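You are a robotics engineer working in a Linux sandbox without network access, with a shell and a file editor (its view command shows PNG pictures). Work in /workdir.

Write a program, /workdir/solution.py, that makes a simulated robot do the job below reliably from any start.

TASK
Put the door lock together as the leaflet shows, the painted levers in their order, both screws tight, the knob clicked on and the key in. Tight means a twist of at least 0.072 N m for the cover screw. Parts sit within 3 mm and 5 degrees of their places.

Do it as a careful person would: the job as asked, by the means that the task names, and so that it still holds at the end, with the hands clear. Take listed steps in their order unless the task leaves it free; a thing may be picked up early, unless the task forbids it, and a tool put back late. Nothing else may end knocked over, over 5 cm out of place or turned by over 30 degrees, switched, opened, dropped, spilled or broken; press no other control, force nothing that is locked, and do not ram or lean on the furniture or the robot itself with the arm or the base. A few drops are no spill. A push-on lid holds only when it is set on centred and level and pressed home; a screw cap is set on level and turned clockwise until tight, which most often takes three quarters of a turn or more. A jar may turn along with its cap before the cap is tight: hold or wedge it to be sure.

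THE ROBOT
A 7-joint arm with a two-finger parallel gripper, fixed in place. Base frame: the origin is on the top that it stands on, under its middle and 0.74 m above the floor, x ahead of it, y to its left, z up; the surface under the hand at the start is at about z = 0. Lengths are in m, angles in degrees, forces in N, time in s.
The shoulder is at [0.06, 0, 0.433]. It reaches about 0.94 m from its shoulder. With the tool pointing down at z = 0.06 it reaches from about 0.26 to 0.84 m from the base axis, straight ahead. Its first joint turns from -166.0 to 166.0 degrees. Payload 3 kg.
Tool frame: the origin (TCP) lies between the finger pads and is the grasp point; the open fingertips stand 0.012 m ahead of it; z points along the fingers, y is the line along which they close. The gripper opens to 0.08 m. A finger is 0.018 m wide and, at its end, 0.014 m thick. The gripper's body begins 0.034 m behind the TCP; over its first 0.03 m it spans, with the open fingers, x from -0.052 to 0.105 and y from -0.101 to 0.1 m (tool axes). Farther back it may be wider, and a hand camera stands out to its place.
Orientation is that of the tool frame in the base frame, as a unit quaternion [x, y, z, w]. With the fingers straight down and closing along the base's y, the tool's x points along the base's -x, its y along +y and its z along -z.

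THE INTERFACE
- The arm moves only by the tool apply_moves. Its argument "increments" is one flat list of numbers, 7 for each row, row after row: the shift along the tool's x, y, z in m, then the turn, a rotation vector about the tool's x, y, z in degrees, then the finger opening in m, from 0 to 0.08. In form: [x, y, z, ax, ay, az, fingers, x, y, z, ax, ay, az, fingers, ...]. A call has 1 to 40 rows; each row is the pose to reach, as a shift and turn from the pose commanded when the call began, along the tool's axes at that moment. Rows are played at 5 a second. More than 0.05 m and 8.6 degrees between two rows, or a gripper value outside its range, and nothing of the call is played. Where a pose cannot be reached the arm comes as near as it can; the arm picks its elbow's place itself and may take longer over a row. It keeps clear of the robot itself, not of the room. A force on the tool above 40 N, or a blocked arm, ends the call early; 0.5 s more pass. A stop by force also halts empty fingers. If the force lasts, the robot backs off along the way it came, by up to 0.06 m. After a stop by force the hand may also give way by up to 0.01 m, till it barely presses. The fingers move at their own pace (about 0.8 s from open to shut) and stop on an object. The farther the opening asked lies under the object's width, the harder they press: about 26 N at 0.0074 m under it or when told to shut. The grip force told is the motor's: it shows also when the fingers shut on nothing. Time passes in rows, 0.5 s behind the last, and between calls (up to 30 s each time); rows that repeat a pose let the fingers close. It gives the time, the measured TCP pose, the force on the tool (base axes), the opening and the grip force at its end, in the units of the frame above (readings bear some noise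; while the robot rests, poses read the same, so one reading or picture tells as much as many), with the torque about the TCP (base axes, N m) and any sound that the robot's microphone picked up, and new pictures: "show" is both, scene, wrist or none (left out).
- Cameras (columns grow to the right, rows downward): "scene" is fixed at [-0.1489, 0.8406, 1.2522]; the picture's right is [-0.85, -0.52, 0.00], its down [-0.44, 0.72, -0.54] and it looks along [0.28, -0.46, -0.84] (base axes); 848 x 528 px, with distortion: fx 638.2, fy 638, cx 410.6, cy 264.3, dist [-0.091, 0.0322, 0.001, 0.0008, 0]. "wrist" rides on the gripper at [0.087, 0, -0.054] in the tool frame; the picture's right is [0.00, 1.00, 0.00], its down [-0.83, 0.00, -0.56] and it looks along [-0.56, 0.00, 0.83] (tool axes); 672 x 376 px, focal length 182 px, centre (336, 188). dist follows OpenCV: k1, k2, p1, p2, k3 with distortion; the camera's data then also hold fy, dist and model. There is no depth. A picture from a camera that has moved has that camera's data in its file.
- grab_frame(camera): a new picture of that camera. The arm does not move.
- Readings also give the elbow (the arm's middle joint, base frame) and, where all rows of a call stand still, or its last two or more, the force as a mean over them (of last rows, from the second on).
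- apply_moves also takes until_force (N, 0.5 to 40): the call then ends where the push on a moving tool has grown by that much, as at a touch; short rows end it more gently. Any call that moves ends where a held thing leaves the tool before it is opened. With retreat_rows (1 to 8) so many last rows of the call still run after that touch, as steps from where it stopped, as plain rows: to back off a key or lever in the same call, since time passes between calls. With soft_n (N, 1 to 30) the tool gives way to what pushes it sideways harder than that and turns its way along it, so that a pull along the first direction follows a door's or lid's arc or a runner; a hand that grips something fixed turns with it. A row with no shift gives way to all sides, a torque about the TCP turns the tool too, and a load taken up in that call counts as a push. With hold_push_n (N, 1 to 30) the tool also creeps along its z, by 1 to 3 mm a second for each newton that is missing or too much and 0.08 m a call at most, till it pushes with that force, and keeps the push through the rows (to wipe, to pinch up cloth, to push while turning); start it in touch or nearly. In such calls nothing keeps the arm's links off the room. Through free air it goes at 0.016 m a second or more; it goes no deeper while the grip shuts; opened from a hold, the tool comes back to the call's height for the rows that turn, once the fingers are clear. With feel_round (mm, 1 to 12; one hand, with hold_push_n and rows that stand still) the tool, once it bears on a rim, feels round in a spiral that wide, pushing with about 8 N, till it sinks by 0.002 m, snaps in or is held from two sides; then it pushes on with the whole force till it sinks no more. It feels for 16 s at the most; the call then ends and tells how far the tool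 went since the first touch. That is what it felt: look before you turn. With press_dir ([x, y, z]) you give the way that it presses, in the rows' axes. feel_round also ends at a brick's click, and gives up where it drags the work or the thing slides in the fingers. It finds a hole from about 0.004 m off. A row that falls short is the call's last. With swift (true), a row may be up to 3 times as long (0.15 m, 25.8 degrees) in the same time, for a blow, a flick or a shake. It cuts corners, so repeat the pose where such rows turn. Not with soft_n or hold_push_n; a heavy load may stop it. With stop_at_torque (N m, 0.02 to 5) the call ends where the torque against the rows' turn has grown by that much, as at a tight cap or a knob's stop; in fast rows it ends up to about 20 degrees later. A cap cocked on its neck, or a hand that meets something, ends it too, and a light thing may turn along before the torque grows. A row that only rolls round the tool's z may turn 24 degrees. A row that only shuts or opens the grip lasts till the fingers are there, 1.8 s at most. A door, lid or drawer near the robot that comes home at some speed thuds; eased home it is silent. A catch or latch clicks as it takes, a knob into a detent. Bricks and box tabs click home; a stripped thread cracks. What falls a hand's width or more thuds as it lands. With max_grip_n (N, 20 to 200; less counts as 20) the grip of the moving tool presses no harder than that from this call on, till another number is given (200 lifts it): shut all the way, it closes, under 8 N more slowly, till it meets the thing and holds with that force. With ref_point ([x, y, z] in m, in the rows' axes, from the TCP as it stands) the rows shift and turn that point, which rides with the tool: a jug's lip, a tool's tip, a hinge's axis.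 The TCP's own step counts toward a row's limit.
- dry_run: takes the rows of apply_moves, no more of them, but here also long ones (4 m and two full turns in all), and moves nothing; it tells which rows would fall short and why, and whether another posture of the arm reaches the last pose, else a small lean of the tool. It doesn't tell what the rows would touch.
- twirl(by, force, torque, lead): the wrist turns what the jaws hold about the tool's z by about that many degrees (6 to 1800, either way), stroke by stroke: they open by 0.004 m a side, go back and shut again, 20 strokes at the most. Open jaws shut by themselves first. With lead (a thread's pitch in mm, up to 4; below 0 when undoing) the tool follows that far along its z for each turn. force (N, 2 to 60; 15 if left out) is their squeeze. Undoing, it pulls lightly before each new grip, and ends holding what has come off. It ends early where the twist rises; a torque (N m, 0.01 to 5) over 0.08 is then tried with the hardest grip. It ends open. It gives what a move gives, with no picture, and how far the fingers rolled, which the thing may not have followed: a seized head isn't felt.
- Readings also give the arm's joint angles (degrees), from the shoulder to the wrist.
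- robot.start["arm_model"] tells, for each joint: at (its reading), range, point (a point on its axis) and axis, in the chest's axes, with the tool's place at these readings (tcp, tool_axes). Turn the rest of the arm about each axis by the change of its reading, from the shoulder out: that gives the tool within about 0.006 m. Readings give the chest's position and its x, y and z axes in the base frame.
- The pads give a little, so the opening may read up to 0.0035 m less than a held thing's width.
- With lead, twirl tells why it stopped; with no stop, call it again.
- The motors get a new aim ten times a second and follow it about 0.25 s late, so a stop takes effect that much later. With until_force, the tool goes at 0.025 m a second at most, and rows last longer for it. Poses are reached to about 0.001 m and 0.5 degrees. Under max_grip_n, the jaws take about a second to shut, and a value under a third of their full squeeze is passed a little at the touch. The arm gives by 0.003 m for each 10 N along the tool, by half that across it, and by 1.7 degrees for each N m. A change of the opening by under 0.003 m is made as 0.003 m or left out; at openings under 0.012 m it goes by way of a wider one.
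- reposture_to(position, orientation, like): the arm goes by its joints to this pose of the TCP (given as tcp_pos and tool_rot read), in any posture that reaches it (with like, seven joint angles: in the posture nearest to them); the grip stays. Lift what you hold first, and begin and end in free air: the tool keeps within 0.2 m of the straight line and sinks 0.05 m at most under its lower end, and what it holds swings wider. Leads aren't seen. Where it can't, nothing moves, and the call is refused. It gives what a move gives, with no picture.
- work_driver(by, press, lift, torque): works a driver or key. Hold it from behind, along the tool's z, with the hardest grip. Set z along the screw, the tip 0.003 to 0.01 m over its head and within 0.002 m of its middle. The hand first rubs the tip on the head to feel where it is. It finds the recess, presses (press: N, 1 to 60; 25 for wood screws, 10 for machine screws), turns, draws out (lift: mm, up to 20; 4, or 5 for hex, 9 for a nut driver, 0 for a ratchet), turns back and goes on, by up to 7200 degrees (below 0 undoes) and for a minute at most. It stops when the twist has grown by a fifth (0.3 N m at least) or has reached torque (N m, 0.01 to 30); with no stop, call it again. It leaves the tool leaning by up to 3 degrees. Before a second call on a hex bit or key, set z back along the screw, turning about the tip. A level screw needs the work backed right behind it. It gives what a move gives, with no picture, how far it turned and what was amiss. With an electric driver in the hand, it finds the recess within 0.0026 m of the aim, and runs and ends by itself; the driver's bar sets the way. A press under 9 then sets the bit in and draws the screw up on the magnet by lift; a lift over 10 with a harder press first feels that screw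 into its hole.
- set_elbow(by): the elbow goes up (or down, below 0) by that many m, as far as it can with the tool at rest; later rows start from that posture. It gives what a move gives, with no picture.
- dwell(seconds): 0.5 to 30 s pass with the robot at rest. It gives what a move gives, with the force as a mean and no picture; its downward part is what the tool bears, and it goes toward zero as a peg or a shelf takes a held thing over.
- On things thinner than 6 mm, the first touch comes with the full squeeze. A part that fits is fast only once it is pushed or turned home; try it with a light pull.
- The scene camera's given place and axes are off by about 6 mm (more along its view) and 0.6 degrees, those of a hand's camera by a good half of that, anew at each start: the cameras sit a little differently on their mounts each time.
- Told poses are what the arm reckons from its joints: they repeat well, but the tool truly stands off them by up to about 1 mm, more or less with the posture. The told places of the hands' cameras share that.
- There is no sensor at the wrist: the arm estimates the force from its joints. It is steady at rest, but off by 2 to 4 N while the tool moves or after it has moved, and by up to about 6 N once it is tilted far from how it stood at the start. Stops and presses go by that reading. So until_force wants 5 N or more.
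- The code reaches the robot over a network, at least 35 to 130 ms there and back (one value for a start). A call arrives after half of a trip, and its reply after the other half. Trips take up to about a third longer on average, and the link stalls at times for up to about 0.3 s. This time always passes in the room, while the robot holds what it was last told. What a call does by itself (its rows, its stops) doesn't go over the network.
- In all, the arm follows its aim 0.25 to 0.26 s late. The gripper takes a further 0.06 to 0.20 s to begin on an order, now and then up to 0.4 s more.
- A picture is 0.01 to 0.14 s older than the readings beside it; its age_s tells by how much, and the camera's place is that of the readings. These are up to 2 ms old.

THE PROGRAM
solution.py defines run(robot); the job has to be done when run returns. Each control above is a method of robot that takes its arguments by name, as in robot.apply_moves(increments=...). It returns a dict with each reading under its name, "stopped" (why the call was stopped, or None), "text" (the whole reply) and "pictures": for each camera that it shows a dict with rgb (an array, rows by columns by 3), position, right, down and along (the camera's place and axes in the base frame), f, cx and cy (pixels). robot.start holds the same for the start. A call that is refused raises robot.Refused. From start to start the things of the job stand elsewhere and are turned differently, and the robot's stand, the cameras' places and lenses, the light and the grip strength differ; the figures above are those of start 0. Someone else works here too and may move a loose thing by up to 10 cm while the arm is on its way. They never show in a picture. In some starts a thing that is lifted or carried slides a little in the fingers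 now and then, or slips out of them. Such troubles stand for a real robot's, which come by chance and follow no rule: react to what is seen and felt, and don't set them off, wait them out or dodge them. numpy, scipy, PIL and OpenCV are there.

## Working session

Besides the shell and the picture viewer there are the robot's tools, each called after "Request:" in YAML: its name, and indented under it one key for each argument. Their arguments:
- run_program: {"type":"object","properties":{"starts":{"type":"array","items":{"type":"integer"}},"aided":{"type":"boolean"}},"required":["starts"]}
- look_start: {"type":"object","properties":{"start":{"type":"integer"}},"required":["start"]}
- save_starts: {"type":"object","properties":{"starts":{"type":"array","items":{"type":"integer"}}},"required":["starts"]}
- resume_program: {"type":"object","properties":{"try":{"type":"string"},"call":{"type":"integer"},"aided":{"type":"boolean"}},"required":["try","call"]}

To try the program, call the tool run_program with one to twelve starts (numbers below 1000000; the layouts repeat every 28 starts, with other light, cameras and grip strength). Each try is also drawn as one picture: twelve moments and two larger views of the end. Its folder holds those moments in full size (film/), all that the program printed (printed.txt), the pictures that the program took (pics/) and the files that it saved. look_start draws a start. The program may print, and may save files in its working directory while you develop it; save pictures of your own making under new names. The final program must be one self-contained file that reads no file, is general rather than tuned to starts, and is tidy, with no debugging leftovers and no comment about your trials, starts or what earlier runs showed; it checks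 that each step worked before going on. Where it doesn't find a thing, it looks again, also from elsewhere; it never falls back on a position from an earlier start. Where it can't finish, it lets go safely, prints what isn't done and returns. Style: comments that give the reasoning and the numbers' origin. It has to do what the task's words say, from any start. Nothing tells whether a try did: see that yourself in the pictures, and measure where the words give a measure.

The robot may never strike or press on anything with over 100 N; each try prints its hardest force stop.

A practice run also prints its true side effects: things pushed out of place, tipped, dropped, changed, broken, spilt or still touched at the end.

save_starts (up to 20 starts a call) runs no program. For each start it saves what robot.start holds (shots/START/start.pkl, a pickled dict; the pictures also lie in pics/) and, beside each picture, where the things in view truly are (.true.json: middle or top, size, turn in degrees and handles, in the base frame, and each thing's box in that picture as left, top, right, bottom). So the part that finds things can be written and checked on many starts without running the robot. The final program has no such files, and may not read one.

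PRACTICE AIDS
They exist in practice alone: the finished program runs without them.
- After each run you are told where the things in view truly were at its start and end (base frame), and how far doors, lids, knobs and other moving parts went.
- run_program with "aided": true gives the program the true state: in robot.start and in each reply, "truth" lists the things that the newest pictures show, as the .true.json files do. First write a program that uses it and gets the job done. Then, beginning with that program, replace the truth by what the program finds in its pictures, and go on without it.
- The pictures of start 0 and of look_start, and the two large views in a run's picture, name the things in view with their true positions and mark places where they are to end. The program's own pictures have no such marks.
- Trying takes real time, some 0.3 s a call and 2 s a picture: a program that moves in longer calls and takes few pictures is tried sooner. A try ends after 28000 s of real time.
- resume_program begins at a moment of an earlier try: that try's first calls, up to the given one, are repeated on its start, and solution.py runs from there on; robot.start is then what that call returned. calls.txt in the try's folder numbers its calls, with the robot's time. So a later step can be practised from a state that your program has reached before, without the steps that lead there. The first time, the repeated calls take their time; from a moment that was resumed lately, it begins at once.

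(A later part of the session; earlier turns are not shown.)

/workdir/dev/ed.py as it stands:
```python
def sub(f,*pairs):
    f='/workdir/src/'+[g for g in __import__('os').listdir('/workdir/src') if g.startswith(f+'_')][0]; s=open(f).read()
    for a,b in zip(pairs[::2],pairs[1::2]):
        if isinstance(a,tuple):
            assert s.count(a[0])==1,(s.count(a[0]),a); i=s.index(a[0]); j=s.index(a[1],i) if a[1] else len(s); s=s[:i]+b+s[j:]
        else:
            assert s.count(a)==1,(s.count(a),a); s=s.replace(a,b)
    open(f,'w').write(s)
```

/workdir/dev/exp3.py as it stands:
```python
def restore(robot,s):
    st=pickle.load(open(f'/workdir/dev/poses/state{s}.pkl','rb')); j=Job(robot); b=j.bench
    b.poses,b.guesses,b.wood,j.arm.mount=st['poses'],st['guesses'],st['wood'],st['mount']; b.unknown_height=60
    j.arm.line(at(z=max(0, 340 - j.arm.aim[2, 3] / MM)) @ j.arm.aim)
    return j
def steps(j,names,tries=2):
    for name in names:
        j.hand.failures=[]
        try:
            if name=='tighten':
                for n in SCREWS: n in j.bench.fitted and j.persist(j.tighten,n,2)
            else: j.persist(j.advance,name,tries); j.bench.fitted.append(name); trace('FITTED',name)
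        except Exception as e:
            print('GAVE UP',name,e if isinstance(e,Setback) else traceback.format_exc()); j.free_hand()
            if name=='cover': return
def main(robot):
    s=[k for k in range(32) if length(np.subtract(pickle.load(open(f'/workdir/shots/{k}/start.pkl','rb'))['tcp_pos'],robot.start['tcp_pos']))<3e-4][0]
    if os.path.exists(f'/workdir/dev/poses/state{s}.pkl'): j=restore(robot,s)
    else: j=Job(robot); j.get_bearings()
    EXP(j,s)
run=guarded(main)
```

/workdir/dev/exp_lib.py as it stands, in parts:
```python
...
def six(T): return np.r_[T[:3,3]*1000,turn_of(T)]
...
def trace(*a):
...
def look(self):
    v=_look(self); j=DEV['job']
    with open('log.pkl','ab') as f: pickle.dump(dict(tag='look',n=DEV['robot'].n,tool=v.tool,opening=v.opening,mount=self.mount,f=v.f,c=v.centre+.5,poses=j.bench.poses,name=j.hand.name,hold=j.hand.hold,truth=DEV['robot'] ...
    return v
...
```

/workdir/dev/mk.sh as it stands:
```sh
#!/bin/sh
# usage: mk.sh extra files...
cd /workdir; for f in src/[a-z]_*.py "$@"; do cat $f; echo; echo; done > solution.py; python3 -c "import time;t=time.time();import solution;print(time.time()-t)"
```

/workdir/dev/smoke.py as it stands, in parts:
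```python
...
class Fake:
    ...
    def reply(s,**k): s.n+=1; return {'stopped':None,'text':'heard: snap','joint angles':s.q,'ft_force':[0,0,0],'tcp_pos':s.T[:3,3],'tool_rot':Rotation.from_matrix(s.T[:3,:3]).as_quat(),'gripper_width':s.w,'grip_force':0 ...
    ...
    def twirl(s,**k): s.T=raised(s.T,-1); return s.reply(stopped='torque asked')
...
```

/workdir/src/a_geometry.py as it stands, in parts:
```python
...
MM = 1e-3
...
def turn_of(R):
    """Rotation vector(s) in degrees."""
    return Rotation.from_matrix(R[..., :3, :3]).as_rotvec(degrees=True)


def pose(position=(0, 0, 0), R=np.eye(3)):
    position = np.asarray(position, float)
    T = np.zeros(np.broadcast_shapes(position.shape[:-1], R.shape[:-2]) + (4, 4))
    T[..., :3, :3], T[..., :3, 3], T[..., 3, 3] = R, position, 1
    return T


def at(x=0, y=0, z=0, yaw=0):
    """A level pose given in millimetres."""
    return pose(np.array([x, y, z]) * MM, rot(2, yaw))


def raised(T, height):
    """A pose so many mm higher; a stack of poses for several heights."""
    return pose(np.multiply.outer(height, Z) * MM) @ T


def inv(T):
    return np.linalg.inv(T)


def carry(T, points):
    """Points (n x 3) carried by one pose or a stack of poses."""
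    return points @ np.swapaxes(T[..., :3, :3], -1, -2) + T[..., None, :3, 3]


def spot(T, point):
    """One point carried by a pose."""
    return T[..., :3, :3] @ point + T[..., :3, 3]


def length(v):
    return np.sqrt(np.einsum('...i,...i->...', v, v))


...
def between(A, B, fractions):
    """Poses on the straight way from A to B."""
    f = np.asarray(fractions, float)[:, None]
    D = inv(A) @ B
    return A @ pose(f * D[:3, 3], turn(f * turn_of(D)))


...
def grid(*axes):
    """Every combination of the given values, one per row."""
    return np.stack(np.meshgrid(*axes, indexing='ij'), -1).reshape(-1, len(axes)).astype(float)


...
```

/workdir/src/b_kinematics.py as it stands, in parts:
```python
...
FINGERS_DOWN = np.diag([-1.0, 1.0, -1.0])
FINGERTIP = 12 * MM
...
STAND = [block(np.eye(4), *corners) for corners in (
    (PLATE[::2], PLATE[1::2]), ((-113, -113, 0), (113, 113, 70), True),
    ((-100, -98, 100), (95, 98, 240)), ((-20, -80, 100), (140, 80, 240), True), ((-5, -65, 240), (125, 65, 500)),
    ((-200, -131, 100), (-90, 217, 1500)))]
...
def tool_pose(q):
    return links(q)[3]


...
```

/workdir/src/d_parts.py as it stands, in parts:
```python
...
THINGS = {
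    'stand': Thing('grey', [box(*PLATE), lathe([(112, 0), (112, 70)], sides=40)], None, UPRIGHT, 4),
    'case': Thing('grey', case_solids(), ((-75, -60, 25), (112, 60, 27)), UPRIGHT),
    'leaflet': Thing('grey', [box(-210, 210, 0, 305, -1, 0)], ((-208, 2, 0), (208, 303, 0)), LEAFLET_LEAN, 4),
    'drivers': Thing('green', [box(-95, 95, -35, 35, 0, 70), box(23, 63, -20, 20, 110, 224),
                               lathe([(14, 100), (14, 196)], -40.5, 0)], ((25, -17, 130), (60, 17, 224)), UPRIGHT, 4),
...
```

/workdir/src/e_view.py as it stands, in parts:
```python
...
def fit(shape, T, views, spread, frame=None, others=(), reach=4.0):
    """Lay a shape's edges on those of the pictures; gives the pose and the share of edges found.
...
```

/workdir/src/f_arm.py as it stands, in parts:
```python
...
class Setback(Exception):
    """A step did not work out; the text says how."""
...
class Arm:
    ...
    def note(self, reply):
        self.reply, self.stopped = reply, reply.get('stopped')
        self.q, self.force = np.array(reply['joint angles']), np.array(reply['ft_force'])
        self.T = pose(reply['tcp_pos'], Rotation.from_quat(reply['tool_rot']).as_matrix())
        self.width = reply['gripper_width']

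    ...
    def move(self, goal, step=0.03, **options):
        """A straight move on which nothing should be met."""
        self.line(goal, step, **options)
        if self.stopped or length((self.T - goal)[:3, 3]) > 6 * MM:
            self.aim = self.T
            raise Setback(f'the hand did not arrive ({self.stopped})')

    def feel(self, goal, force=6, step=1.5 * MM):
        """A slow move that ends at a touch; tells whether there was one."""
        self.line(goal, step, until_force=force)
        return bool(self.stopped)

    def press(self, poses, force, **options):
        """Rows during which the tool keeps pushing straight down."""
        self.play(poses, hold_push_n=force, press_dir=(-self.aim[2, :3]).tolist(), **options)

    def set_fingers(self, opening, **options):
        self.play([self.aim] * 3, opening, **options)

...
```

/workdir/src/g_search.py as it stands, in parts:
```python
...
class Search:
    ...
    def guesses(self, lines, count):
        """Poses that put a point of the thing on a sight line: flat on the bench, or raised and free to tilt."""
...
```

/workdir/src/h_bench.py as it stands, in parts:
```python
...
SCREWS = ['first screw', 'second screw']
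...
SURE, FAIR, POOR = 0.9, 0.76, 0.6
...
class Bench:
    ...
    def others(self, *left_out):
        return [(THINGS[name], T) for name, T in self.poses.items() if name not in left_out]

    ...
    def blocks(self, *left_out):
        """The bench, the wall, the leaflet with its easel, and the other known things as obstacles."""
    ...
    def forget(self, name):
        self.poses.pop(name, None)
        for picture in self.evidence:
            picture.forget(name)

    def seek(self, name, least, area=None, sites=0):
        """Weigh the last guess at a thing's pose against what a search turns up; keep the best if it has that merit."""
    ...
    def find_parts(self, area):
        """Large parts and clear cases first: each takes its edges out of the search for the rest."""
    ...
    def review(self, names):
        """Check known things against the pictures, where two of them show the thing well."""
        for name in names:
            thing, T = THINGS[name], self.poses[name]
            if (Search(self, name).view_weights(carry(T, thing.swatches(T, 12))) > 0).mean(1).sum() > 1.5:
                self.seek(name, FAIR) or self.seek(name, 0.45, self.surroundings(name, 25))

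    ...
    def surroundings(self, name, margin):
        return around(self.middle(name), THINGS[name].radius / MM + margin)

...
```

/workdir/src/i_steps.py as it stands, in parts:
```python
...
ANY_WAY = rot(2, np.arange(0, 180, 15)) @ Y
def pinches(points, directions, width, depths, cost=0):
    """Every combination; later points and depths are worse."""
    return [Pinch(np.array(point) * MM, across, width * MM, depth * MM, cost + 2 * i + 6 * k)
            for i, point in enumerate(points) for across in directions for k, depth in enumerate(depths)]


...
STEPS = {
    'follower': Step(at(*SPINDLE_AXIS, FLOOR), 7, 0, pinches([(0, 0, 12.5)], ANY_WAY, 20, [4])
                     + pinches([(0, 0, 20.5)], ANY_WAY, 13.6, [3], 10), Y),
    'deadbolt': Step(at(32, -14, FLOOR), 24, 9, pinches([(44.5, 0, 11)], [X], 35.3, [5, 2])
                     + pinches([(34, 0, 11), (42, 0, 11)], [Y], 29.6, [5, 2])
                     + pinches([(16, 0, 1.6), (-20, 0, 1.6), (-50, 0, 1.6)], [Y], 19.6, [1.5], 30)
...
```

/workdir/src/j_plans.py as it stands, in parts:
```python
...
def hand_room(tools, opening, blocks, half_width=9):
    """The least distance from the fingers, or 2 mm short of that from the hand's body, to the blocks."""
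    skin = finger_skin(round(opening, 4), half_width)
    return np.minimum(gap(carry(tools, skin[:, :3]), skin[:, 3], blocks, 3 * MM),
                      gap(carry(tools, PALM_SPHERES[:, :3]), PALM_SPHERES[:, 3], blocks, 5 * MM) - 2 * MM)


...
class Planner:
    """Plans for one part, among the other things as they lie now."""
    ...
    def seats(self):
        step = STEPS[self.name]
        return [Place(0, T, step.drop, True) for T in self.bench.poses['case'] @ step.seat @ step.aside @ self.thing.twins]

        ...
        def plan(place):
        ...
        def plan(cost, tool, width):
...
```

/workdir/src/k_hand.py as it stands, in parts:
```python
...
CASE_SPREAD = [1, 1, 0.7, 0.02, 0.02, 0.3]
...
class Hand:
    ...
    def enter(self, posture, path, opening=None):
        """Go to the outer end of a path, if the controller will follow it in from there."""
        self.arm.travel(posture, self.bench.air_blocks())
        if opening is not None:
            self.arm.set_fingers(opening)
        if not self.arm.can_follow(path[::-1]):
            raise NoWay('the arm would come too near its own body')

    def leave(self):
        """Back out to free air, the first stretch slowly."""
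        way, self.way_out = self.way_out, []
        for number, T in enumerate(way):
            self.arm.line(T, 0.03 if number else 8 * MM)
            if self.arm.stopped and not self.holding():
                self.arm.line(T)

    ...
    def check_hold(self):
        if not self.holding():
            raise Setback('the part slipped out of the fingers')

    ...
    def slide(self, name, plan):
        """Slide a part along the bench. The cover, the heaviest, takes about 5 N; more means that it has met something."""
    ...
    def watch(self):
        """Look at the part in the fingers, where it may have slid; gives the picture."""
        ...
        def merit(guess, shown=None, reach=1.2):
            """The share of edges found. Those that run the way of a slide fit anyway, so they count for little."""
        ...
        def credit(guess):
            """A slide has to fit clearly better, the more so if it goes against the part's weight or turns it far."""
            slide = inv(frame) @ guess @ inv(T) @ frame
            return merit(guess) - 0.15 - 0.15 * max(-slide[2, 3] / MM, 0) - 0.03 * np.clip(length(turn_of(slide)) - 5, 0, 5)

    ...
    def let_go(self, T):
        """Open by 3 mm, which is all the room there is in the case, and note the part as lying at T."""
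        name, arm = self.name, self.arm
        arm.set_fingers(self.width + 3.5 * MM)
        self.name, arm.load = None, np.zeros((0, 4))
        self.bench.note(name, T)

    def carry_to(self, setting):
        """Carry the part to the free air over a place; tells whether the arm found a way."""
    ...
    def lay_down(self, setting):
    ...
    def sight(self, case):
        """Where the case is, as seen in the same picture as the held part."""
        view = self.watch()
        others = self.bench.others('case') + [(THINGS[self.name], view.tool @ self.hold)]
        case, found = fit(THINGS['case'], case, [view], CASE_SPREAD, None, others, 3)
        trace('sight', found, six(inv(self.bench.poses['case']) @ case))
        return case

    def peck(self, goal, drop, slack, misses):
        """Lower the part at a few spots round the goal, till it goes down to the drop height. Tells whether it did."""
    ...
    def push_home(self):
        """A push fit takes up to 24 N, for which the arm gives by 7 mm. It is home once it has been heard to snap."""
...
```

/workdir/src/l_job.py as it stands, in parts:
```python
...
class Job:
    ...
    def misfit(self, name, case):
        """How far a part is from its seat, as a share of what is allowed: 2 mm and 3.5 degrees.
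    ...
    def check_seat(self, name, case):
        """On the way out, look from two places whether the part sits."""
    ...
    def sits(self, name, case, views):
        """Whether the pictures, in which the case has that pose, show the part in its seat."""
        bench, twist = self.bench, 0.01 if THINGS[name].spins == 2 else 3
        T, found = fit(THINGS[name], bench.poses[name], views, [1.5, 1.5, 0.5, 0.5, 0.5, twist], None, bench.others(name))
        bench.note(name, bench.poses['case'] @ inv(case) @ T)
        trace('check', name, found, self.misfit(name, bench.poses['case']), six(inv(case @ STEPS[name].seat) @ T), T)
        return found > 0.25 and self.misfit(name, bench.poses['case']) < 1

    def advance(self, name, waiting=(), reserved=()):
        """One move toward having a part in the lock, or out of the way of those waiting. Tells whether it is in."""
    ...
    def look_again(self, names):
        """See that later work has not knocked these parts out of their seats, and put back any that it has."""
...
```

View /workdir/v/a.png

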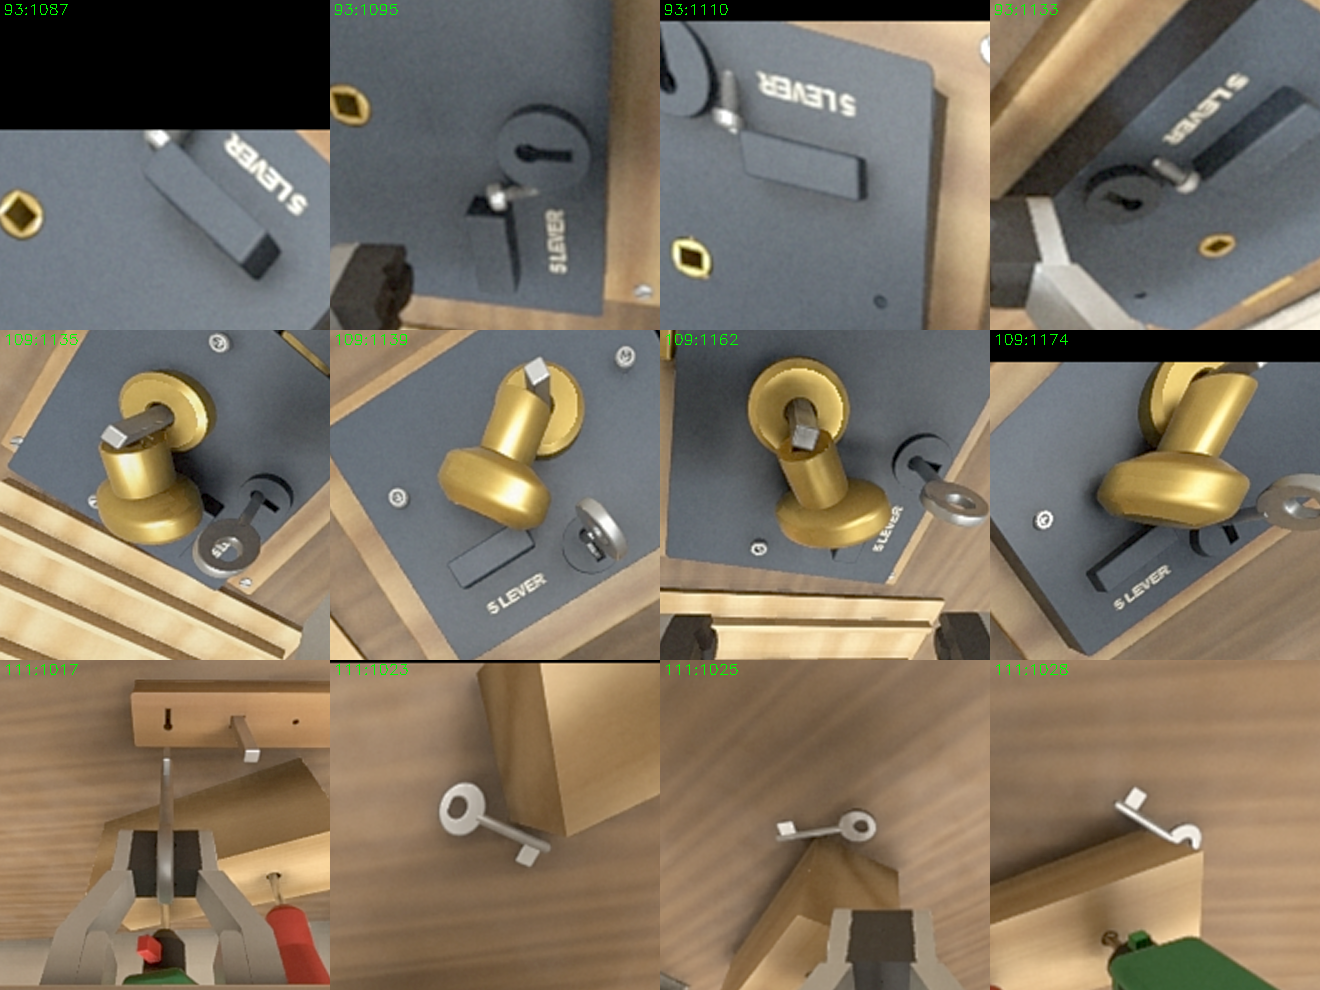

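```bash
cd /workdir/dev; cat why.py tp.py tr.py; sed -n 84,183p ../src/b_kinematics.py
```

```text
from tp import *
from collections import Counter
import linecache
def why(f):
    C=Counter()
    def prof(fr,ev,arg):
        if ev=='return' and fr.f_code.co_name in('plan','posture_for','ranked'):
            n=fr.f_code.co_qualname.replace('Planner.','').replace('.<locals>','')
            C[(n,fr.f_lineno,len(arg) if n=='ranked' else bool(arg))]+=1
    sys.setprofile(prof); f(); sys.setprofile(None); return ' '.join(f'{k[0]}:{k[1]}:{k[2]}x{v}' for k,v in C.items())
ims=[]
for a in sys.argv[1:]:
    s,n=a.split(':'); b=bench_of(s); n=[k for k in STEPS if k.startswith(n)][0]
    for m in STEPS:
        if m==n: break
        b.note(m,b.poses['case']@STEPS[m].seat); b.fitted.append(m)
    P=Planner(b,n); G=list(grabs(P.thing,P.T,b.rng)); print(len(G),a,fmt(six(P.T)),'foot',fmt(P.thing.foot(P.T)*1000),'slides',len(P.slides()))
    print('  take',why(lambda:P.taking(list(grasps(n,P.T))+G,P.free_places(P.stances()),[],True))); print('  slide',why(lambda:P.sliding(G,[])))
    ims.append(top(b.poses,c=P.middle,span=380,size=300,title=a))
while len(ims)%5: ims.append(ims[0]*0)
cv2.imwrite('/workdir/v/a.png',np.vstack([np.hstack(ims[i:i+5]) for i in range(0,len(ims),5)])[...,::-1])
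from sv import *
def pitch(G): return round(float(np.degrees(np.arcsin(G[2,0]))))
def fall(S,T):
    R=T[:3,:3]; D=turn(np.r_[[[0,0,0]],rot(2,np.arange(0,360,10))@X*1.0])
    for _ in range(300):
        k=(S.poise(D@R)-1e-7*(np.arange(37)==0)).argmin()
        if k==0: break
        R=D[k]@R
    U=S.levelled(S.upright_twin(pose(spot(T,S.centre),R)@pose(-S.centre))); return raised(U,-S.foot(U)/MM)
def advance(b,n,chain,o,res=()):
    P=Planner(b,n,res); st=STEPS[n]
    top=[x for x in P.lying_on() if x not in chain]
    if top: o.append(f'[{top[0][:6]} on {n[:6]}]'); return advance(b,top[0],chain+[n],o,res)
    p,pl=P.next_move([],bool(chain))
    if not p: o.append(f'NONE {n}'); return None
    if p.in_the_way:
        x=[x for x in p.in_the_way if x not in chain]
        if not x: o.append(f'CYCLE {n}'); return None
        o.append(f'[{x[0][:6]} by {n[:6]}]'); return advance(b,x[0],chain+[n],o,[*res,*P.ground(p)])
    if pl is None:
        o.append(f'slide {n[:6]} {p.shift[:2]*1000//1} p{pitch(p.path[0])} o{p.opening*1000:.0f}'); b.note(n,pose(p.shift)@P.T); return False
    g=inv(P.T)@p.path[0]; S=P.setting(g,p.width,pl); seat=S.place.in_lock; T=S.place.T; b.note(n,T if seat else fall(THINGS[n],T))
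    if VERB or not seat or p.cost>40: o.append(f"{'' if seat else 'park '}{n[:6]} c{p.cost:.0f} w{p.width*1000:.0f}+{(p.opening-p.width)*1000:.0f} p{pitch(p.path[0])}/{pitch(T@g)}"+(f' d{S.drop}' if S.drop else '')+(f' t{tilt_of(T):.0f}>{tilt_of(b.poses[n]):.0f}' if tilt_of(T)>1 else '') if VERB or p.cost>30 else 'park')
    return seat
VERB=len(sys.argv)==2
def bench_of(s):
    b=Bench(FakeArm(TOLD_MOUNT)); b.poses=pickle.load(open(f'poses/{s}.pkl','rb')); b.guesses=dict(b.poses); return b
if __name__=='__main__':
  for s in map(int,sys.argv[1:]):
    b=bench_of(s); t=time.time(); o=[]
    for n in STEPS:
        if n not in b.poses: continue
        for k in range(8):
            r=advance(b,n,[],o)
            if r is not False: break
        b.note(n,b.poses['case']@STEPS[n].seat); b.fitted.append(n)
        if VERB: print('%.1f'%(time.time()-t),'; '.join(o),flush=True); o=[]
    print(s,'%.0fs'%(time.time()-t),'; '.join(o).replace(']; ',']'),flush=True)
import tp
from tp import *
tp.VERB=True
rng=np.random.default_rng(int(sys.argv[1]))
for n in STEPS:
    if n in LEVERS[1:] or n==SCREWS[1] or (sys.argv[2:] and not any(n.startswith(a) for a in sys.argv[2:])): continue
    S=THINGS[n]; seen=[]
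    for R in list(S.rests[24:]):
        U=fall(S,pose(R=R))
        if tilt_of(U)<30 or any(U[2,:3]@v>0.9 for v in seen): continue
        seen.append(U[2,:3]); s=rng.choice([0,1,2,5,10,12,13,16,17]); b=bench_of(s)
        for m in STEPS:
            if m==n: break
            b.note(m,b.poses['case']@STEPS[m].seat); b.fitted.append(m)
        pts=spread_over(b.workplace(100),0.02); r=length((pts-SHOULDER)[:,:2])
        pts=pts[(gap(pts[:,None],0,b.blocks(n)[1:]+STAND,0.2)>S.radius+0.02)&(r>0.25)&(r<0.7)&(carry(inv(b.frame()),pts)[:,1]<-0.12)]
        T=pose(rng.choice(pts),rot(2,rng.uniform(0,360))@U[:3,:3])@pose(-S.middle); b.note(n,raised(T,-S.foot(T)/MM)); o=[]; t=time.time()
        for k in range(6):
            r=advance(b,n,[],o)
            if r is not False: break
        print('OK ' if r else 'BAD',s,n[:6],fmt(U[2,:3]),'%.0fs'%(time.time()-t),'; '.join(o).replace(n[:6]+' ','')[:230],flush=True)


def spheres(*groups):
    """Spheres (x, y, z, radius) from groups of coordinates in mm."""
    return np.concatenate([grid(*(np.atleast_1d(v) for v in group)) for group in groups]) * MM


# The links and the hand as spheres, sized from pictures of the robot.
LINK_SPHERES = (
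    spheres((82, [-50, 50], 316, 62)),
    spheres((0, 0, [-290, -220], 60), (0, 40, -170, 50), (0, 85, [-120, -60], 44), (0, 78, 0, 58)),
    spheres((0, 0, 0, 56), (-88, 0, [-40, 5, 50], 48)))
PALM_SPHERES = spheres(
    ([-12, 12], np.linspace(-92, 92, 14), -42, 8), (0, np.linspace(-82, 82, 7), [-62, -104], 24),
    (0, [-66, 66], -130, 30), (95, [-8, 8], -66, 21), (40, 0, -90, 12), (62, 0, -80, 12),
    (-41, [-7, 7], [-52, -72], 13))


def finger_spheres(opening):
    one = spheres(([-5.5, 0, 5.5], [4, 10.5], [8, 0], 4), ([-5, 5], 13, -11, 6), ([-5, 5], 19, -22, 7))
    one[:, 1] += opening / 2
    return np.concatenate([one, one * [1, -1, 1, 1]])


@lru_cache(None)
def finger_skin(opening, half_width=9):
    """Both fingers' outsides as small spheres, for work in tight places. Behind the pads the fingers thicken."""
    xs, rings = np.linspace(1.2 - half_width, half_width - 1.2, 6), []
    for z in (7, 3, -1, -6, -11, -16, -21, -26, -32):
        ys = np.linspace(1.2, np.interp(z, [-26, -6], [27, 14.3]) - 1.2, 5)
        rings += [(xs, ys[[0, -1]], z, 1.2), (xs[[0, -1]], ys[1:-1], z, 1.2)]
    one = spheres((xs, np.linspace(1.2, 13.1, 5), 10.8, 1.2), *rings) + [0, opening / 2, 0, 0]
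    return np.concatenate([one, one * [1, -1, 1, 1]])


def hand_spheres(opening):
    return np.concatenate([PALM_SPHERES, finger_spheres(opening)])


def clearance(q, hand, blocks):
    """Least distance of the arm and the hand's spheres to the blocks, the stand and the shoulder."""
    groups = LINK_SPHERES + (hand,)
    points = np.concatenate([carry(T, s[:, :3]) for T, s in zip(links(q), groups)], -2)
    radii = np.concatenate([s[:, 3] for s in groups])
    n = len(LINK_SPHERES[0])
    least = gap(points, radii, blocks + STAND)
    for side, drop in ((-0.065, 0), (0.065, 0), (-0.04, 0.09), (0.04, 0.09)):
        bulge = SHOULDER + rot(2, q[..., 0]) @ np.array([0, side, -drop])
        least = np.minimum(least, (length(points[..., n:, :] - bulge[..., None, :]) - radii[n:]).min(-1) - 0.06)
    return least


def plan_route(start, goal, hand, blocks, margin, rng):
    """Postures between which the joints can run straight with the margin kept (a two-tree random search).

    Near either end, which may itself be closer to something, the margin grows with the tool's way.
    """
    ends = np.array([start, goal])
    end_room = clearance(ends, hand, blocks) - 1.5 * MM
    end_points = tool_pose(ends)[:, :3, 3]

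    def free_share(a, b):
        """How much of the way from a to b is free."""
        f = np.linspace(0, 1, int(np.abs((b - a) * [1, 1, 0.7, 0.7, 0.4, 0.4, 0.25]).sum() / 2.5) + 3)
        q = a + f[:, None] * (b - a)
        away = length(tool_pose(q)[:, None, :3, 3] - end_points)
        hit = clearance(q, hand, blocks) < np.minimum(margin, (end_room + 0.15 * away).min(1))
        return f[max(hit.argmax() - 2, 0)] if hit.any() else 1.0

    if free_share(start, goal) == 1:
        return [start, goal]
    for height in end_points[:, 2].max() + np.array([0, 0.03, 0.07, 0.12, 0.18, 0.26]):
        raised = [follow([q], pose(np.linspace(0, height - z, 5)[1:, None] * Z) @ tool_pose(q))[-1, 0]
                  for q, z in zip(ends, end_points[:, 2]) if height > z + 5 * MM]
        route = [start, *raised, goal]
        if all(slack(q) > 2 for q in raised) and all(free_share(a, b) == 1 for a, b in zip(route, route[1:])):
            return route
    trees = [[[start]], [[goal]]]
    for attempt in range(300):
        grown, other = trees[attempt % 2], trees[1 - attempt % 2]
        # Samples lean back and open the elbow, which lifts the hand over the bench.
        sample = start + rng.uniform(-0.1, 1.1) * (goal - start) + rng.normal(0, 6 + attempt / 3, 7)
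        sample[1] *= rng.uniform(0, 1)
        sample[3] -= rng.uniform(0, 30)
        sample = np.clip(sample, RANGES[:, 0] + 6, RANGES[:, 1] - 6)
        branch = min(grown, key=lambda way: length(way[-1] - sample))
        share = free_share(branch[-1], sample)
        if share == 0:
            continue
        branch = branch + [branch[-1] + share * (sample - branch[-1])]
        grown.append(branch)
        meeting = min(other, key=lambda way: length(way[-1] - branch[-1]))
        if free_share(branch[-1], meeting[-1]) == 1:
            way = (branch + meeting[::-1])[::1 if attempt % 2 == 0 else -1]
            route, i = [way[0]], 0
            while i < len(way) - 1:
                i = next(j for j in range(len(way) - 1, i, -1) if j == i + 1 or free_share(way[i], way[j]) == 1)
                route.append(way[i])
            return route
    return None
```

```bash
cd /workdir; cp -r src src_bak3; cd dev; cat > e1.py <<'E'
from ed import sub
sub('k',
"""        self.name, self.hold, self.width = None, None, 0
""","""        self.name, self.hold, self.first_hold, self.width = None, None, None, 0
""",
"""        bench.forget(name)
        self.failures.pop()
        self.way_out = [pose((corner - plan.path[0])[:3, 3]) @ arm.aim for corner in plan.path[1:]]
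        self.leave()
        self.check_hold()
""","""        self.first_hold = self.hold
        bench.forget(name)
        self.way_out = [pose((corner - plan.path[0])[:3, 3]) @ arm.aim for corner in plan.path[1:]]
        if name in PINS:
            self.draw_out(view)
        self.failures.pop()
        self.leave()
        self.check_hold()

    def draw_out(self, view):
        \"\"\"A pin that is drawn askew can jam in the light pin block and lift it. It is then put back for another try.\"\"\"
        arm, holder, spread, start = self.arm, THINGS['pin block'], [2, 2, 0.3, 0.3, 0.3, 2], self.arm.aim
        T, found = fit(holder, self.bench.guesses['pin block'], [view], spread)
        arm.move(between(start, self.way_out[0], [0.5])[0], 8 * MM)
        after = fit(holder, T, [arm.look()], spread)[1]
        trace('draw', found, after)
        if found > 0.5 and after < 0.6 * found:
            arm.feel(start)
            self.let_go(arm.T @ self.hold)
            raise Setback('the pin block came up too')
""",
("        kept = fit(thing, T, [view], [0.05","        slides = grid("),
"""        # The first hold stays in the running, as an earlier picture may have been misread.
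        kept = max((fit(thing, view.tool @ hold, [view], [0.05, 0.3, 0.6, 0.2, 0.5, twist], frame, reach=2.5)[0]
                    for hold in (self.hold, self.first_hold)), key=merit)
""",
"""        best = slid if credit(slid) > merit(kept) else kept
""","""        # A screw is mostly hidden by the fingers, and has no room to slide.
        plain = credit(slid) > max(merit(kept) + 0.1, 0.5 * (merit(kept) > 0.25)) and self.name not in SCREWS
        best = slid if plain else kept
""",
"""    def peck(self, goal, drop, slack, misses):
        \"\"\"Lower the part at a few spots round the goal, till it goes down to the drop height. Tells whether it did.\"\"\"
""","""    def peck(self, goal, drop, enough, misses):
        \"\"\"Lower the part to the drop height at a few spots round the goal. Tells whether it got low enough at one.\"\"\"
""",
"if offset[2] / MM < drop + slack:","if offset[2] / MM < enough:",
("    def insert(self, setting):",None),
'''    def guided_seat(self, place):
        """The seat in the case's frame, moved halfway to where the part that it has to meet was seen."""
        case, guide = self.bench.poses['case'], STEPS[self.name].guide
        seat = inv(case) @ place
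        if guide not in self.bench.fitted:
            return seat
        shifts = inv(case) @ self.bench.poses[guide] @ inv(STEPS[guide].seat @ THINGS[guide].twins)
        halfway = between(seat, shifts[length(turn_of(shifts)).argmin()] @ seat, [0.5])[0]
        return pose([*halfway[:2, 3], seat[2, 3]], halfway[:3, :3])

    def settle(self, seat, enough):
        """Finish a part's way down, and tell whether it may be let go."""
        arm, corners = self.arm, THINGS[self.name].corners
        if self.name == 'knob':
            return self.push_home()
        if self.name == 'spring':
            # Past its abutment, it is moved up to it, to leave room for the latch bolt.
            arm.feel(pose(-2.5 * MM * self.bench.poses['case'][:3, 0]) @ arm.aim)
        # The hand also gets down where the part has caught at one end and tipped in the fingers.
        T = self.watch().tool @ self.hold
        return (carry(T, corners) - carry(seat, corners))[:, 2].max() / MM < enough + 1.5

    def insert(self, setting):
        """Lower the part into its seat and let go. Gives the case's pose as seen from there; None if it won't go in."""
        arm, bench, step = self.arm, self.bench, STEPS[self.name]
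        case, seat, misses = bench.poses['case'], self.guided_seat(setting.place.T), []
        arm.move(raised(case @ seat @ inv(self.hold), step.hover + 16))
        case = self.sight(case)
        for round_ in range(4):
            arm.move(raised(case @ seat @ inv(self.hold), step.hover), 5 * MM)
            case = self.sight(case)
            goal = case @ seat @ inv(self.hold)

            # Unless it meets something, the hand goes as deep as if the part had not slid.
            slid = max((case @ seat @ inv(self.first_hold) - goal)[2, 3] / -MM, 0)
            drops = np.arange(-slid, step.drop + 1.1, 0.5)
            free = hand_room(raised(goal, drops), self.width, bench.blocks() + STAND) > -0.5 * MM
            if not free.any():
                raise Setback(f'the {self.name} has slid too far in the fingers')
            drop = drops[free.argmax()]
            enough = max(drop, setting.drop) + step.slack + 0.3 * round_

            # A part that keeps stopping short, well past the first rim, may have slid unseen. It is let go and looked at.
            lowest = min((height for _, height in misses), default=step.hover)
            if round_ == 3 and lowest < step.hover - 9:
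                enough = max(enough, lowest + 1)
            if self.peck(goal, drop, enough, misses) and self.settle(case @ seat, enough):
                self.way_out = [raised(arm.T, 35), raised(arm.T, max(112 - arm.T[2, 3] / MM, 60))]
                self.let_go(case @ step.seat)
                return case
            arm.move(raised(arm.T, max(step.hover - (arm.T - goal)[2, 3] / MM, 0)), 5 * MM)
        self.leave()
        return None
''')
sub('i',
"""    # A finger just fails to fit between the spring and the wall; 3 mm farther in, the spring rolls into its groove.
""","""    # A finger just fails to fit between the spring and the wall; let go farther in, the spring rolls into its groove.
""",
"aside=at(-0.8, -3)","aside=at(2, -3)",
"""                 + pinches([(0, 0, 36)], [X], 54, [8, 4], 15) + pinches([(0, 0, 14)], ANY_WAY, 22, [5], 25),
                 slack=6, guide='spindle'),""","""                 + pinches([(0, 0, 14)], ANY_WAY, 22, [5], 25), slack=6, guide='spindle'),""")
sub('h',
"SCREWS = ['first screw', 'second screw']","SCREWS, PINS = ['first screw', 'second screw'], ['key', 'spindle']",
"if name in ('key', 'spindle') and","if name in PINS and",
"""        self.find_parts(area)
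""","""        if 'pin block' not in self.poses:
            self.seek('pin block', FAIR, area)
        self.find_parts(area)
""",
"""        wider = self.surroundings(name, 50)
""","""        wider = self.surroundings(name, 50)
        if name in PINS and 'pin block' in self.poses:
            self.review(['pin block'])
""")
sub('j',"(name, 'key', 'spindle')]","(name, *PINS)]","not in ('key', 'spindle'))","not in PINS)")
sub('f',("    def press(self","    def set_fingers"),"",
"""        yielded = self.stopped or 'hold_push_n' in options or 'soft_n' in options
        self.aim = self.T if yielded else poses[-1]
""","""        self.aim = self.T if self.stopped else poses[-1]
""")
sub('l',
"self.tight, self.driven =","self.tight, self.turned =",
"""        return max(length(spot(offsets[0], thing.middle) - thing.middle) / (2 * MM), angle / 3.5)
""","""        shift = spot(offsets[0], thing.middle) - thing.middle
        if name in SCREWS:
            shift[2] = max(shift[2], 0)
        return max(length(shift) / (2 * MM), angle / 3.5)
""",
("        bench, twist = self.bench, 0.01","    def advance("),
"""        bench, thing = self.bench, THINGS[name]
        spread = [1.5, 1.5, 0.5, 0.5, 0.5, 0.01 if thing.spins == 2 else 3]
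        T, found = max((fit(thing, bench.poses[name] @ play, views, spread, None, bench.others(name))
                        for play in [at(), *PLAY.get(name, ())]), key=lambda result: result[1])
        bench.note(name, bench.poses['case'] @ inv(case) @ T)
        trace('check', name, found, self.misfit(name, bench.poses['case']), six(inv(case @ STEPS[name].seat) @ T), T)
        return found > (0.3 if name in PLAY else 0.5) and self.misfit(name, bench.poses['case']) < 1

""",
"""        return self.sits(name, case, views)

""","""        # For the knob, the snap has told more than a picture can.
        return self.sits(name, case, views) or name == 'knob'

""",
"class Job:","""# Spring and key are thin and show few edges, and they have play in their seats: they are also sought this far off.
PLAY = {'spring': [at(4), at(0, 3), at(0, -3)], 'key': [at(yaw=7), at(yaw=-7)]}


class Job:""",
("""        hand.watch()
        for _ in range(3):""","    def free_hand"),
"""        hand.watch()
        return self.set_down(planner, places)

    def set_down(self, planner, places):
        \"\"\"Bring the held part to one of the places. Tells whether it now sits in the lock.\"\"\"
        hand, name = self.hand, self.hand.name
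        for _ in range(3):
            setting = planner.setting(inv(hand.hold), hand.width, places)
            if not (setting and hand.carry_to(setting)):
                continue
            if not setting.place.in_lock:
                hand.lay_down(setting)
                return False
            case = hand.insert(setting)
            if case is not None:
                return self.check_seat(name, case)
            if name != 'keep':
                raise Setback(f'the {name} would not go into its seat')
            # From above, the keep's open side looks much like its walled one. The wrong way round, it lands on the bolts.
            hand.hold = hand.first_hold = hand.hold @ at(yaw=180)
        raise Setback(f'the {name} cannot be set down as it is held')

""",
("    def tighten(self","    def fit_part"),
'''    def straddle(self, name):
        """Set the open fingers down on the cover, to either side of a screw's head."""
        arm, bench, hand = self.arm, self.bench, self.hand
        grip, planner = at(z=10) @ pose(FINGERTIP * Z, FINGERS_DOWN), Planner(bench, name)
        setting = planner.setting(grip, 20 * MM, planner.seats())
        if setting is None:
            raise Setback(f'the hand cannot get at the {name}')
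        tool = setting.place.T @ grip
        hand.enter(setting.posture, [tool, tool_pose(setting.posture)], 20 * MM)
        hand.way_out = [arm.aim]
        arm.move(raised(tool, 22))
        case, _ = fit(THINGS['case'], bench.poses['case'], [arm.look()], CASE_SPREAD, None, bench.others('case'), 3)
        tool = case @ inv(bench.poses['case']) @ tool
        arm.feel(raised(tool, -7))
        trace('straddle', name, (arm.T - tool)[:3, 3] / MM, arm.T[2, 3] / MM, bool(arm.stopped))
        return arm.T[2, 3] < tool[2, 3]

    def tighten(self, name):
        """Turn a screw in by its head, to 0.1 N m (0.072 is asked). It takes about six turns."""
        arm, hand, tight = self.arm, self.hand, False
        if self.straddle(name):
            # Once the screw is home, its head gives a hold only within 2.5 mm of the cover. So the
            # fingertips stay just over the cover, and are set back there as their height drifts.
            height = arm.T[2, 3] / MM + ABOVE
            for _ in range(9):
                arm.aim = arm.T
                arm.play([raised(arm.T, height - arm.T[2, 3] / MM)] * 2, max(arm.width, 15 * MM))
                z0 = arm.T[2, 3]  # trace
                arm.note(arm.robot.twirl(by=540, force=25, torque=0.1, lead=LEAD))
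                self.turned[name] += arm.reply.get('fingers rolled', 0)
                trace('twirl', name, arm.reply.get('fingers rolled'), z0 / MM, arm.T[:3, 3] / MM, arm.width / MM, arm.reply['clock'], arm.stopped)
                if arm.stopped:
                    break
            tight = 'torque asked' in str(arm.stopped)
            if tight and self.turned[name] < 720:
                # Stiff so early, it has not seated but jammed: it is undone for a new start.
                tight = False
                arm.note(arm.robot.twirl(by=-720, force=25, lead=-0.8))
            arm.aim = arm.T
            arm.set_fingers(20 * MM)
        hand.way_out = [raised(arm.T, 20), raised(arm.T, 60)]
        hand.leave()
        if not tight:
            self.look_again([name])
            raise Setback(f'the {name} did not come tight')
        self.bench.note(name, raised(self.bench.poses['case'] @ STEPS[name].seat, -4.5))
        return True

''')
E
python3 e1.py; cat > e.py <<'E'
def EXP(j,s):
    global ABOVE,LEAD
    ABOVE,LEAD={0:(1.2,0.05),1:(1.2,0.05),2:(0.8,0.05),10:(1.2,0.3),12:(1.6,0.3),13:(0.8,0.01)}[s]
    steps(j,['spring','latch bolt','cover','first screw','second screw','tighten']+['key']*(s<3))
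LIMIT=1300
E
./mk.sh dev/exp_lib.py dev/exp3.py dev/e.py
```

```text
1.5296680927276611
```

Request:
run_program:
  starts: [0,1,2,10,13]
  aided: true

```text
start 0: the program ran to its end; ended at 935 s after 390 calls; force stops 0; side effects: none; picture: runs/023_start0/film.png
truly, at the start (base frame, m): deadbolt middle [0.194, 0.565, 0.013], turned -89.0 degrees; red-painted lock lever middle [0.386, 0.518, 0.016], turned -88.0 degrees; blue-painted lock lever middle [0.229, 0.513, 0.016], turned -88.0 degrees; yellow-painted lock lever middle [0.436, 0.519, 0.016], turned -88.0 degrees; green-painted lock lever middle [0.333, 0.516, 0.016], turned -88.0 degrees; orange-painted lock lever middle [0.28, 0.514, 0.016], turned -88.0 degrees; latch bolt middle [0.299, 0.423, 0.015], turned 4.0 degrees; lock cover middle [0.207, -0.058, 0.007], turned -92.0 degrees; bolt keep middle [0.261, -0.216, 0.012], turned -63.0 degrees; follower middle [0.455, 0.104, 0.011], turned -54.0 degrees; latch spring middle [0.273, 0.652, 0.007], turned 92.0 degrees; snib middle [0.44, 0.154, 0.01], turned 84.0 degrees; square spindle middle [0.386, -0.099, 0.033], turned -102.0 degrees; door key middle [0.38, -0.144, 0.042], turned -102.0 degrees; knob rose middle [0.526, 0.519, 0.005], turned -154.0 degrees; cover screw middle [0.461, 0.208, 0.008], turned 157.0 degrees
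truly, at the end (base frame, m): deadbolt middle [0.193, 0.566, 0.012], turned -88.0 degrees; red-painted lock lever middle [0.386, 0.519, 0.016], turned -88.0 degrees; blue-painted lock lever middle [0.229, 0.515, 0.016], turned -88.0 degrees; yellow-painted lock lever middle [0.436, 0.52, 0.016], turned -88.0 degrees; green-painted lock lever middle [0.334, 0.517, 0.016], turned -88.0 degrees; orange-painted lock lever middle [0.281, 0.516, 0.016], turned -88.0 degrees; latch bolt middle [0.355, 0.138, 0.034], turned -90.0 degrees; lock cover middle [0.315, 0.185, 0.052], turned -90.0 degrees; bolt keep middle [0.052, 0.445, 0.012], turned -90.0 degrees; snib middle [0.44, 0.154, 0.01], turned 84.0 degrees; square spindle middle [0.386, -0.099, 0.033], turned -102.0 degrees; door key middle [0.38, -0.144, 0.042], turned -102.0 degrees; knob rose middle [0.526, 0.519, 0.005], turned -154.0 degrees; cover screw middle [0.331, 0.125, 0.044], turned -166.0 degrees; cover screw middle [0.333, 0.247, 0.044], turned -162.0 degrees; oval door knob middle [0.046, 0.273, 0.024], turned -74.0 degrees

start 1: the program ran to its end; ended at 899 s after 352 calls; force stops 0; side effects: lock key is still touched; picture: runs/023_start1/film.png
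truly, at the start (base frame, m): deadbolt middle [0.454, 0.477, 0.019], turned 79.0 degrees; red-painted lock lever middle [0.369, 0.541, 0.017], turned -87.0 degrees; blue-painted lock lever middle [0.214, 0.542, 0.016], turned -90.0 degrees; yellow-painted lock lever middle [0.421, 0.542, 0.016], turned -90.0 degrees; green-painted lock lever middle [0.319, 0.542, 0.016], turned -90.0 degrees; orange-painted lock lever middle [0.266, 0.542, 0.016], turned -90.0 degrees; latch bolt middle [0.365, 0.479, 0.025], turned -111.0 degrees; lock cover middle [0.239, -0.049, 0.007], turned -98.0 degrees; bolt keep middle [0.338, -0.295, 0.012], turned 54.0 degrees; follower middle [0.134, 0.337, 0.011], turned -165.0 degrees; latch spring middle [0.122, 0.521, 0.007], turned -133.0 degrees; snib middle [0.45, 0.152, 0.01], turned -162.0 degrees; square spindle middle [0.401, -0.074, 0.033], turned -102.0 degrees; door key middle [0.396, -0.119, 0.042], turned -102.0 degrees; knob rose middle [0.304, 0.649, 0.005], turned 30.0 degrees; cover screw middle [0.443, 0.057, 0.008], turned -95.0 degrees
truly, at the end (base frame, m): deadbolt middle [0.454, 0.477, 0.019], turned 79.0 degrees; red-painted lock lever middle [0.369, 0.541, 0.016], turned -87.0 degrees; blue-painted lock lever middle [0.214, 0.542, 0.016], turned -90.0 degrees; yellow-painted lock lever middle [0.421, 0.542, 0.016], turned -90.0 degrees; green-painted lock lever middle [0.319, 0.542, 0.016], turned -90.0 degrees; orange-painted lock lever middle [0.266, 0.542, 0.016], turned -90.0 degrees; lock cover middle [0.314, 0.185, 0.052], turned -90.0 degrees; bolt keep middle [0.338, -0.295, 0.012], turned 54.0 degrees; follower middle [0.134, 0.337, 0.011], turned -165.0 degrees; snib middle [0.45, 0.152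, 0.01], turned -162.0 degrees; square spindle middle [0.401, -0.074, 0.033], turned -102.0 degrees; door key middle [0.273, 0.18, 0.062], turned -90.0 degrees; knob rose middle [0.304, 0.649, 0.005], turned 30.0 degrees; cover screw middle [0.333, 0.247, 0.048], turned 78.0 degrees; cover screw middle [0.331, 0.125, 0.044], turned -95.0 degrees; oval door knob middle [0.397, 0.315, 0.024], turned -115.0 degrees

start 2: the program ran to its end; ended at 471 s after 297 calls; force stops 0; side effects: none; picture: runs/023_start2/film.png
truly, at the start (base frame, m): deadbolt middle [0.419, 0.4, 0.028], turned 51.0 degrees; red-painted lock lever middle [0.362, 0.519, 0.016], turned -94.0 degrees; blue-painted lock lever middle [0.208, 0.53, 0.016], turned -94.0 degrees; yellow-painted lock lever middle [0.412, 0.516, 0.016], turned -94.0 degrees; green-painted lock lever middle [0.309, 0.523, 0.016], turned -94.0 degrees; orange-painted lock lever middle [0.256, 0.527, 0.016], turned -94.0 degrees; latch bolt middle [0.156, 0.528, 0.018], turned -168.0 degrees; lock cover middle [0.235, -0.104, 0.007], turned -95.0 degrees; bolt keep middle [0.286, -0.268, 0.012], turned -97.0 degrees; follower middle [0.297, 0.259, 0.011], turned -12.0 degrees; latch spring middle [0.186, 0.282, 0.007], turned -148.0 degrees; snib middle [0.433, 0.251, 0.01], turned -136.0 degrees; square spindle middle [0.351, -0.126, 0.033], turned -86.0 degrees; door key middle [0.358, -0.17, 0.042], turned -86.0 degrees; knob rose middle [0.125, 0.312, 0.005], turned 20.0 degrees; oval door knob middle [0.489, 0.558, 0.024], turned -74.0 degrees
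truly, at the end (base frame, m): deadbolt middle [0.419, 0.4, 0.028], turned 51.0 degrees; red-painted lock lever middle [0.362, 0.519, 0.016], turned -94.0 degrees; blue-painted lock lever middle [0.208, 0.53, 0.016], turned -94.0 degrees; yellow-painted lock lever middle [0.412, 0.516, 0.016], turned -94.0 degrees; green-painted lock lever middle [0.309, 0.523, 0.016], turned -94.0 degrees; orange-painted lock lever middle [0.256, 0.527, 0.016], turned -94.0 degrees; lock cover middle [0.313, 0.135, 0.052], turned -92.0 degrees; follower middle [0.297, 0.259, 0.011], turned -12.0 degrees; snib middle [0.433, 0.251, 0.01], turned -136.0 degrees; square spindle middle [0.351, -0.126, 0.033], turned -86.0 degrees; door key middle [0.358, -0.17, 0.042], turned -86.0 degrees; knob rose middle [0.125, 0.312, 0.005], turned 20.0 degrees; oval door knob middle [0.489, 0.558, 0.024], turned -74.0 degrees; pin block middle [0.35, -0.115, 0.012], turned -86.0 degrees; leaflet middle [0.601, 0.205, 0.133], turned -84.0 degrees; ribbed board middle [0.305, 0.451, 0.008], turned -94.0 degrees

start 10: the program ran to its end; ended at 960 s after 409 calls; force stops 2, the hardest at 40 N; side effects: none; picture: runs/023_start10/film.png
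truly, at the start (base frame, m): deadbolt middle [0.351, 0.442, 0.03], turned -45.0 degrees; red-painted lock lever middle [0.371, 0.542, 0.016], turned -90.0 degrees; blue-painted lock lever middle [0.214, 0.542, 0.016], turned -90.0 degrees; yellow-painted lock lever middle [0.422, 0.542, 0.016], turned -90.0 degrees; green-painted lock lever middle [0.319, 0.543, 0.016], turned -91.0 degrees; orange-painted lock lever middle [0.266, 0.542, 0.016], turned -90.0 degrees; latch bolt middle [0.428, 0.6, 0.018], turned 22.0 degrees; lock cover middle [0.253, -0.056, 0.007], turned -103.0 degrees; bolt keep middle [0.288, -0.277, 0.012], turned 83.0 degrees; follower middle [0.458, 0.09, 0.011], turned 150.0 degrees; latch spring middle [0.312, 0.321, 0.007], turned 149.0 degrees; snib middle [0.106, 0.244, 0.01], turned 178.0 degrees; square spindle middle [0.385, -0.103, 0.033], turned -84.0 degrees; door key middle [0.393, -0.148, 0.042], turned -84.0 degrees; knob rose middle [0.39, 0.315, 0.005], turned -173.0 degrees; oval door knob middle [0.245, 0.644, 0.024], turned -58.0 degrees
truly, at the end (base frame, m): deadbolt middle [0.351, 0.442, 0.03], turned -44.0 degrees; red-painted lock lever middle [0.371, 0.542, 0.016], turned -90.0 degrees; blue-painted lock lever middle [0.214, 0.542, 0.016], turned -90.0 degrees; yellow-painted lock lever middle [0.422, 0.542, 0.016], turned -90.0 degrees; green-painted lock lever middle [0.319, 0.543, 0.016], turned -91.0 degrees; orange-painted lock lever middle [0.266, 0.542, 0.016], turned -90.0 degrees; lock cover middle [0.314, 0.185, 0.052], turned -90.0 degrees; bolt keep middle [0.055, 0.492, 0.012], turned 90.0 degrees; follower middle [0.458, 0.09, 0.011], turned 150.0 degrees; snib middle [0.106, 0.244, 0.01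], turned 178.0 degrees; square spindle middle [0.385, -0.103, 0.033], turned -84.0 degrees; door key middle [0.393, -0.148, 0.042], turned -84.0 degrees; knob rose middle [0.39, 0.315, 0.005], turned -173.0 degrees; cover screw middle [0.331, 0.125, 0.044], turned -97.0 degrees; cover screw middle [0.333, 0.247, 0.046], turned 158.0 degrees; oval door knob middle [0.245, 0.644, 0.024], turned -58.0 degrees
truly, parts that move: way bar (green end pushed in: it drives in; red: o slides from -5 (shut) to 5 (open) mm: 5 at the start, 5 to 5 on the way, 5 at the end

start 13: the program ran to its end; ended at 727 s after 264 calls; force stops 1, the hardest at 40 N; side effects: none; picture: runs/023_start13/film.png
truly, at the start (base frame, m): deadbolt middle [0.303, 0.247, 0.025], turned -149.0 degrees; red-painted lock lever middle [0.371, 0.342, 0.016], turned -90.0 degrees; blue-painted lock lever middle [0.214, 0.342, 0.016], turned -90.0 degrees; yellow-painted lock lever middle [0.419, 0.348, 0.016], turned -82.0 degrees; green-painted lock lever middle [0.319, 0.342, 0.016], turned -90.0 degrees; orange-painted lock lever middle [0.266, 0.342, 0.016], turned -90.0 degrees; latch bolt middle [0.415, 0.253, 0.024], turned -108.0 degrees; lock cover middle [0.178, -0.25, 0.007], turned -68.0 degrees; bolt keep middle [0.328, -0.511, 0.012], turned -114.0 degrees; follower middle [0.472, 0.079, 0.011], turned -159.0 degrees; latch spring middle [0.124, 0.358, 0.007], turned -81.0 degrees; snib middle [0.453, -0.095, 0.01], turned -62.0 degrees; square spindle middle [0.411, -0.275, 0.033], turned -68.0 degrees; door key middle [0.432, -0.316, 0.042], turned -68.0 degrees; knob rose middle [0.28, 0.196, 0.011], turned -96.0 degrees; cover screw middle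 [0.465, 0.01, 0.008], turned 102.0 degrees
truly, at the end (base frame, m): deadbolt middle [0.303, 0.247, 0.025], turned -149.0 degrees; red-painted lock lever middle [0.371, 0.342, 0.016], turned -90.0 degrees; blue-painted lock lever middle [0.214, 0.342, 0.016], turned -90.0 degrees; yellow-painted lock lever middle [0.419, 0.348, 0.016], turned -82.0 degrees; green-painted lock lever middle [0.319, 0.342, 0.016], turned -90.0 degrees; orange-painted lock lever middle [0.266, 0.342, 0.016], turned -90.0 degrees; latch bolt middle [0.355, -0.063, 0.034], turned -90.0 degrees; lock cover middle [0.316, -0.015, 0.052], turned -90.0 degrees; bolt keep middle [0.328, -0.511, 0.012], turned -114.0 degrees; follower middle [0.472, 0.079, 0.011], turned -159.0 degrees; snib middle [0.453, -0.095, 0.01], turned -62.0 degrees; knob rose middle [0.28, 0.196, 0.011], turned -96.0 degrees; cover screw middle [0.331, -0.075, 0.046], turned 166.0 degrees; oval door knob middle [0.422, 0.143, 0.03], turned -12.0 degrees; pin block middle [0.407, -0.265, 0.012], turned -68.0 degrees; cross screwdriver middle [0.543, -0.255, 0.101], turned -88.0 degrees
```

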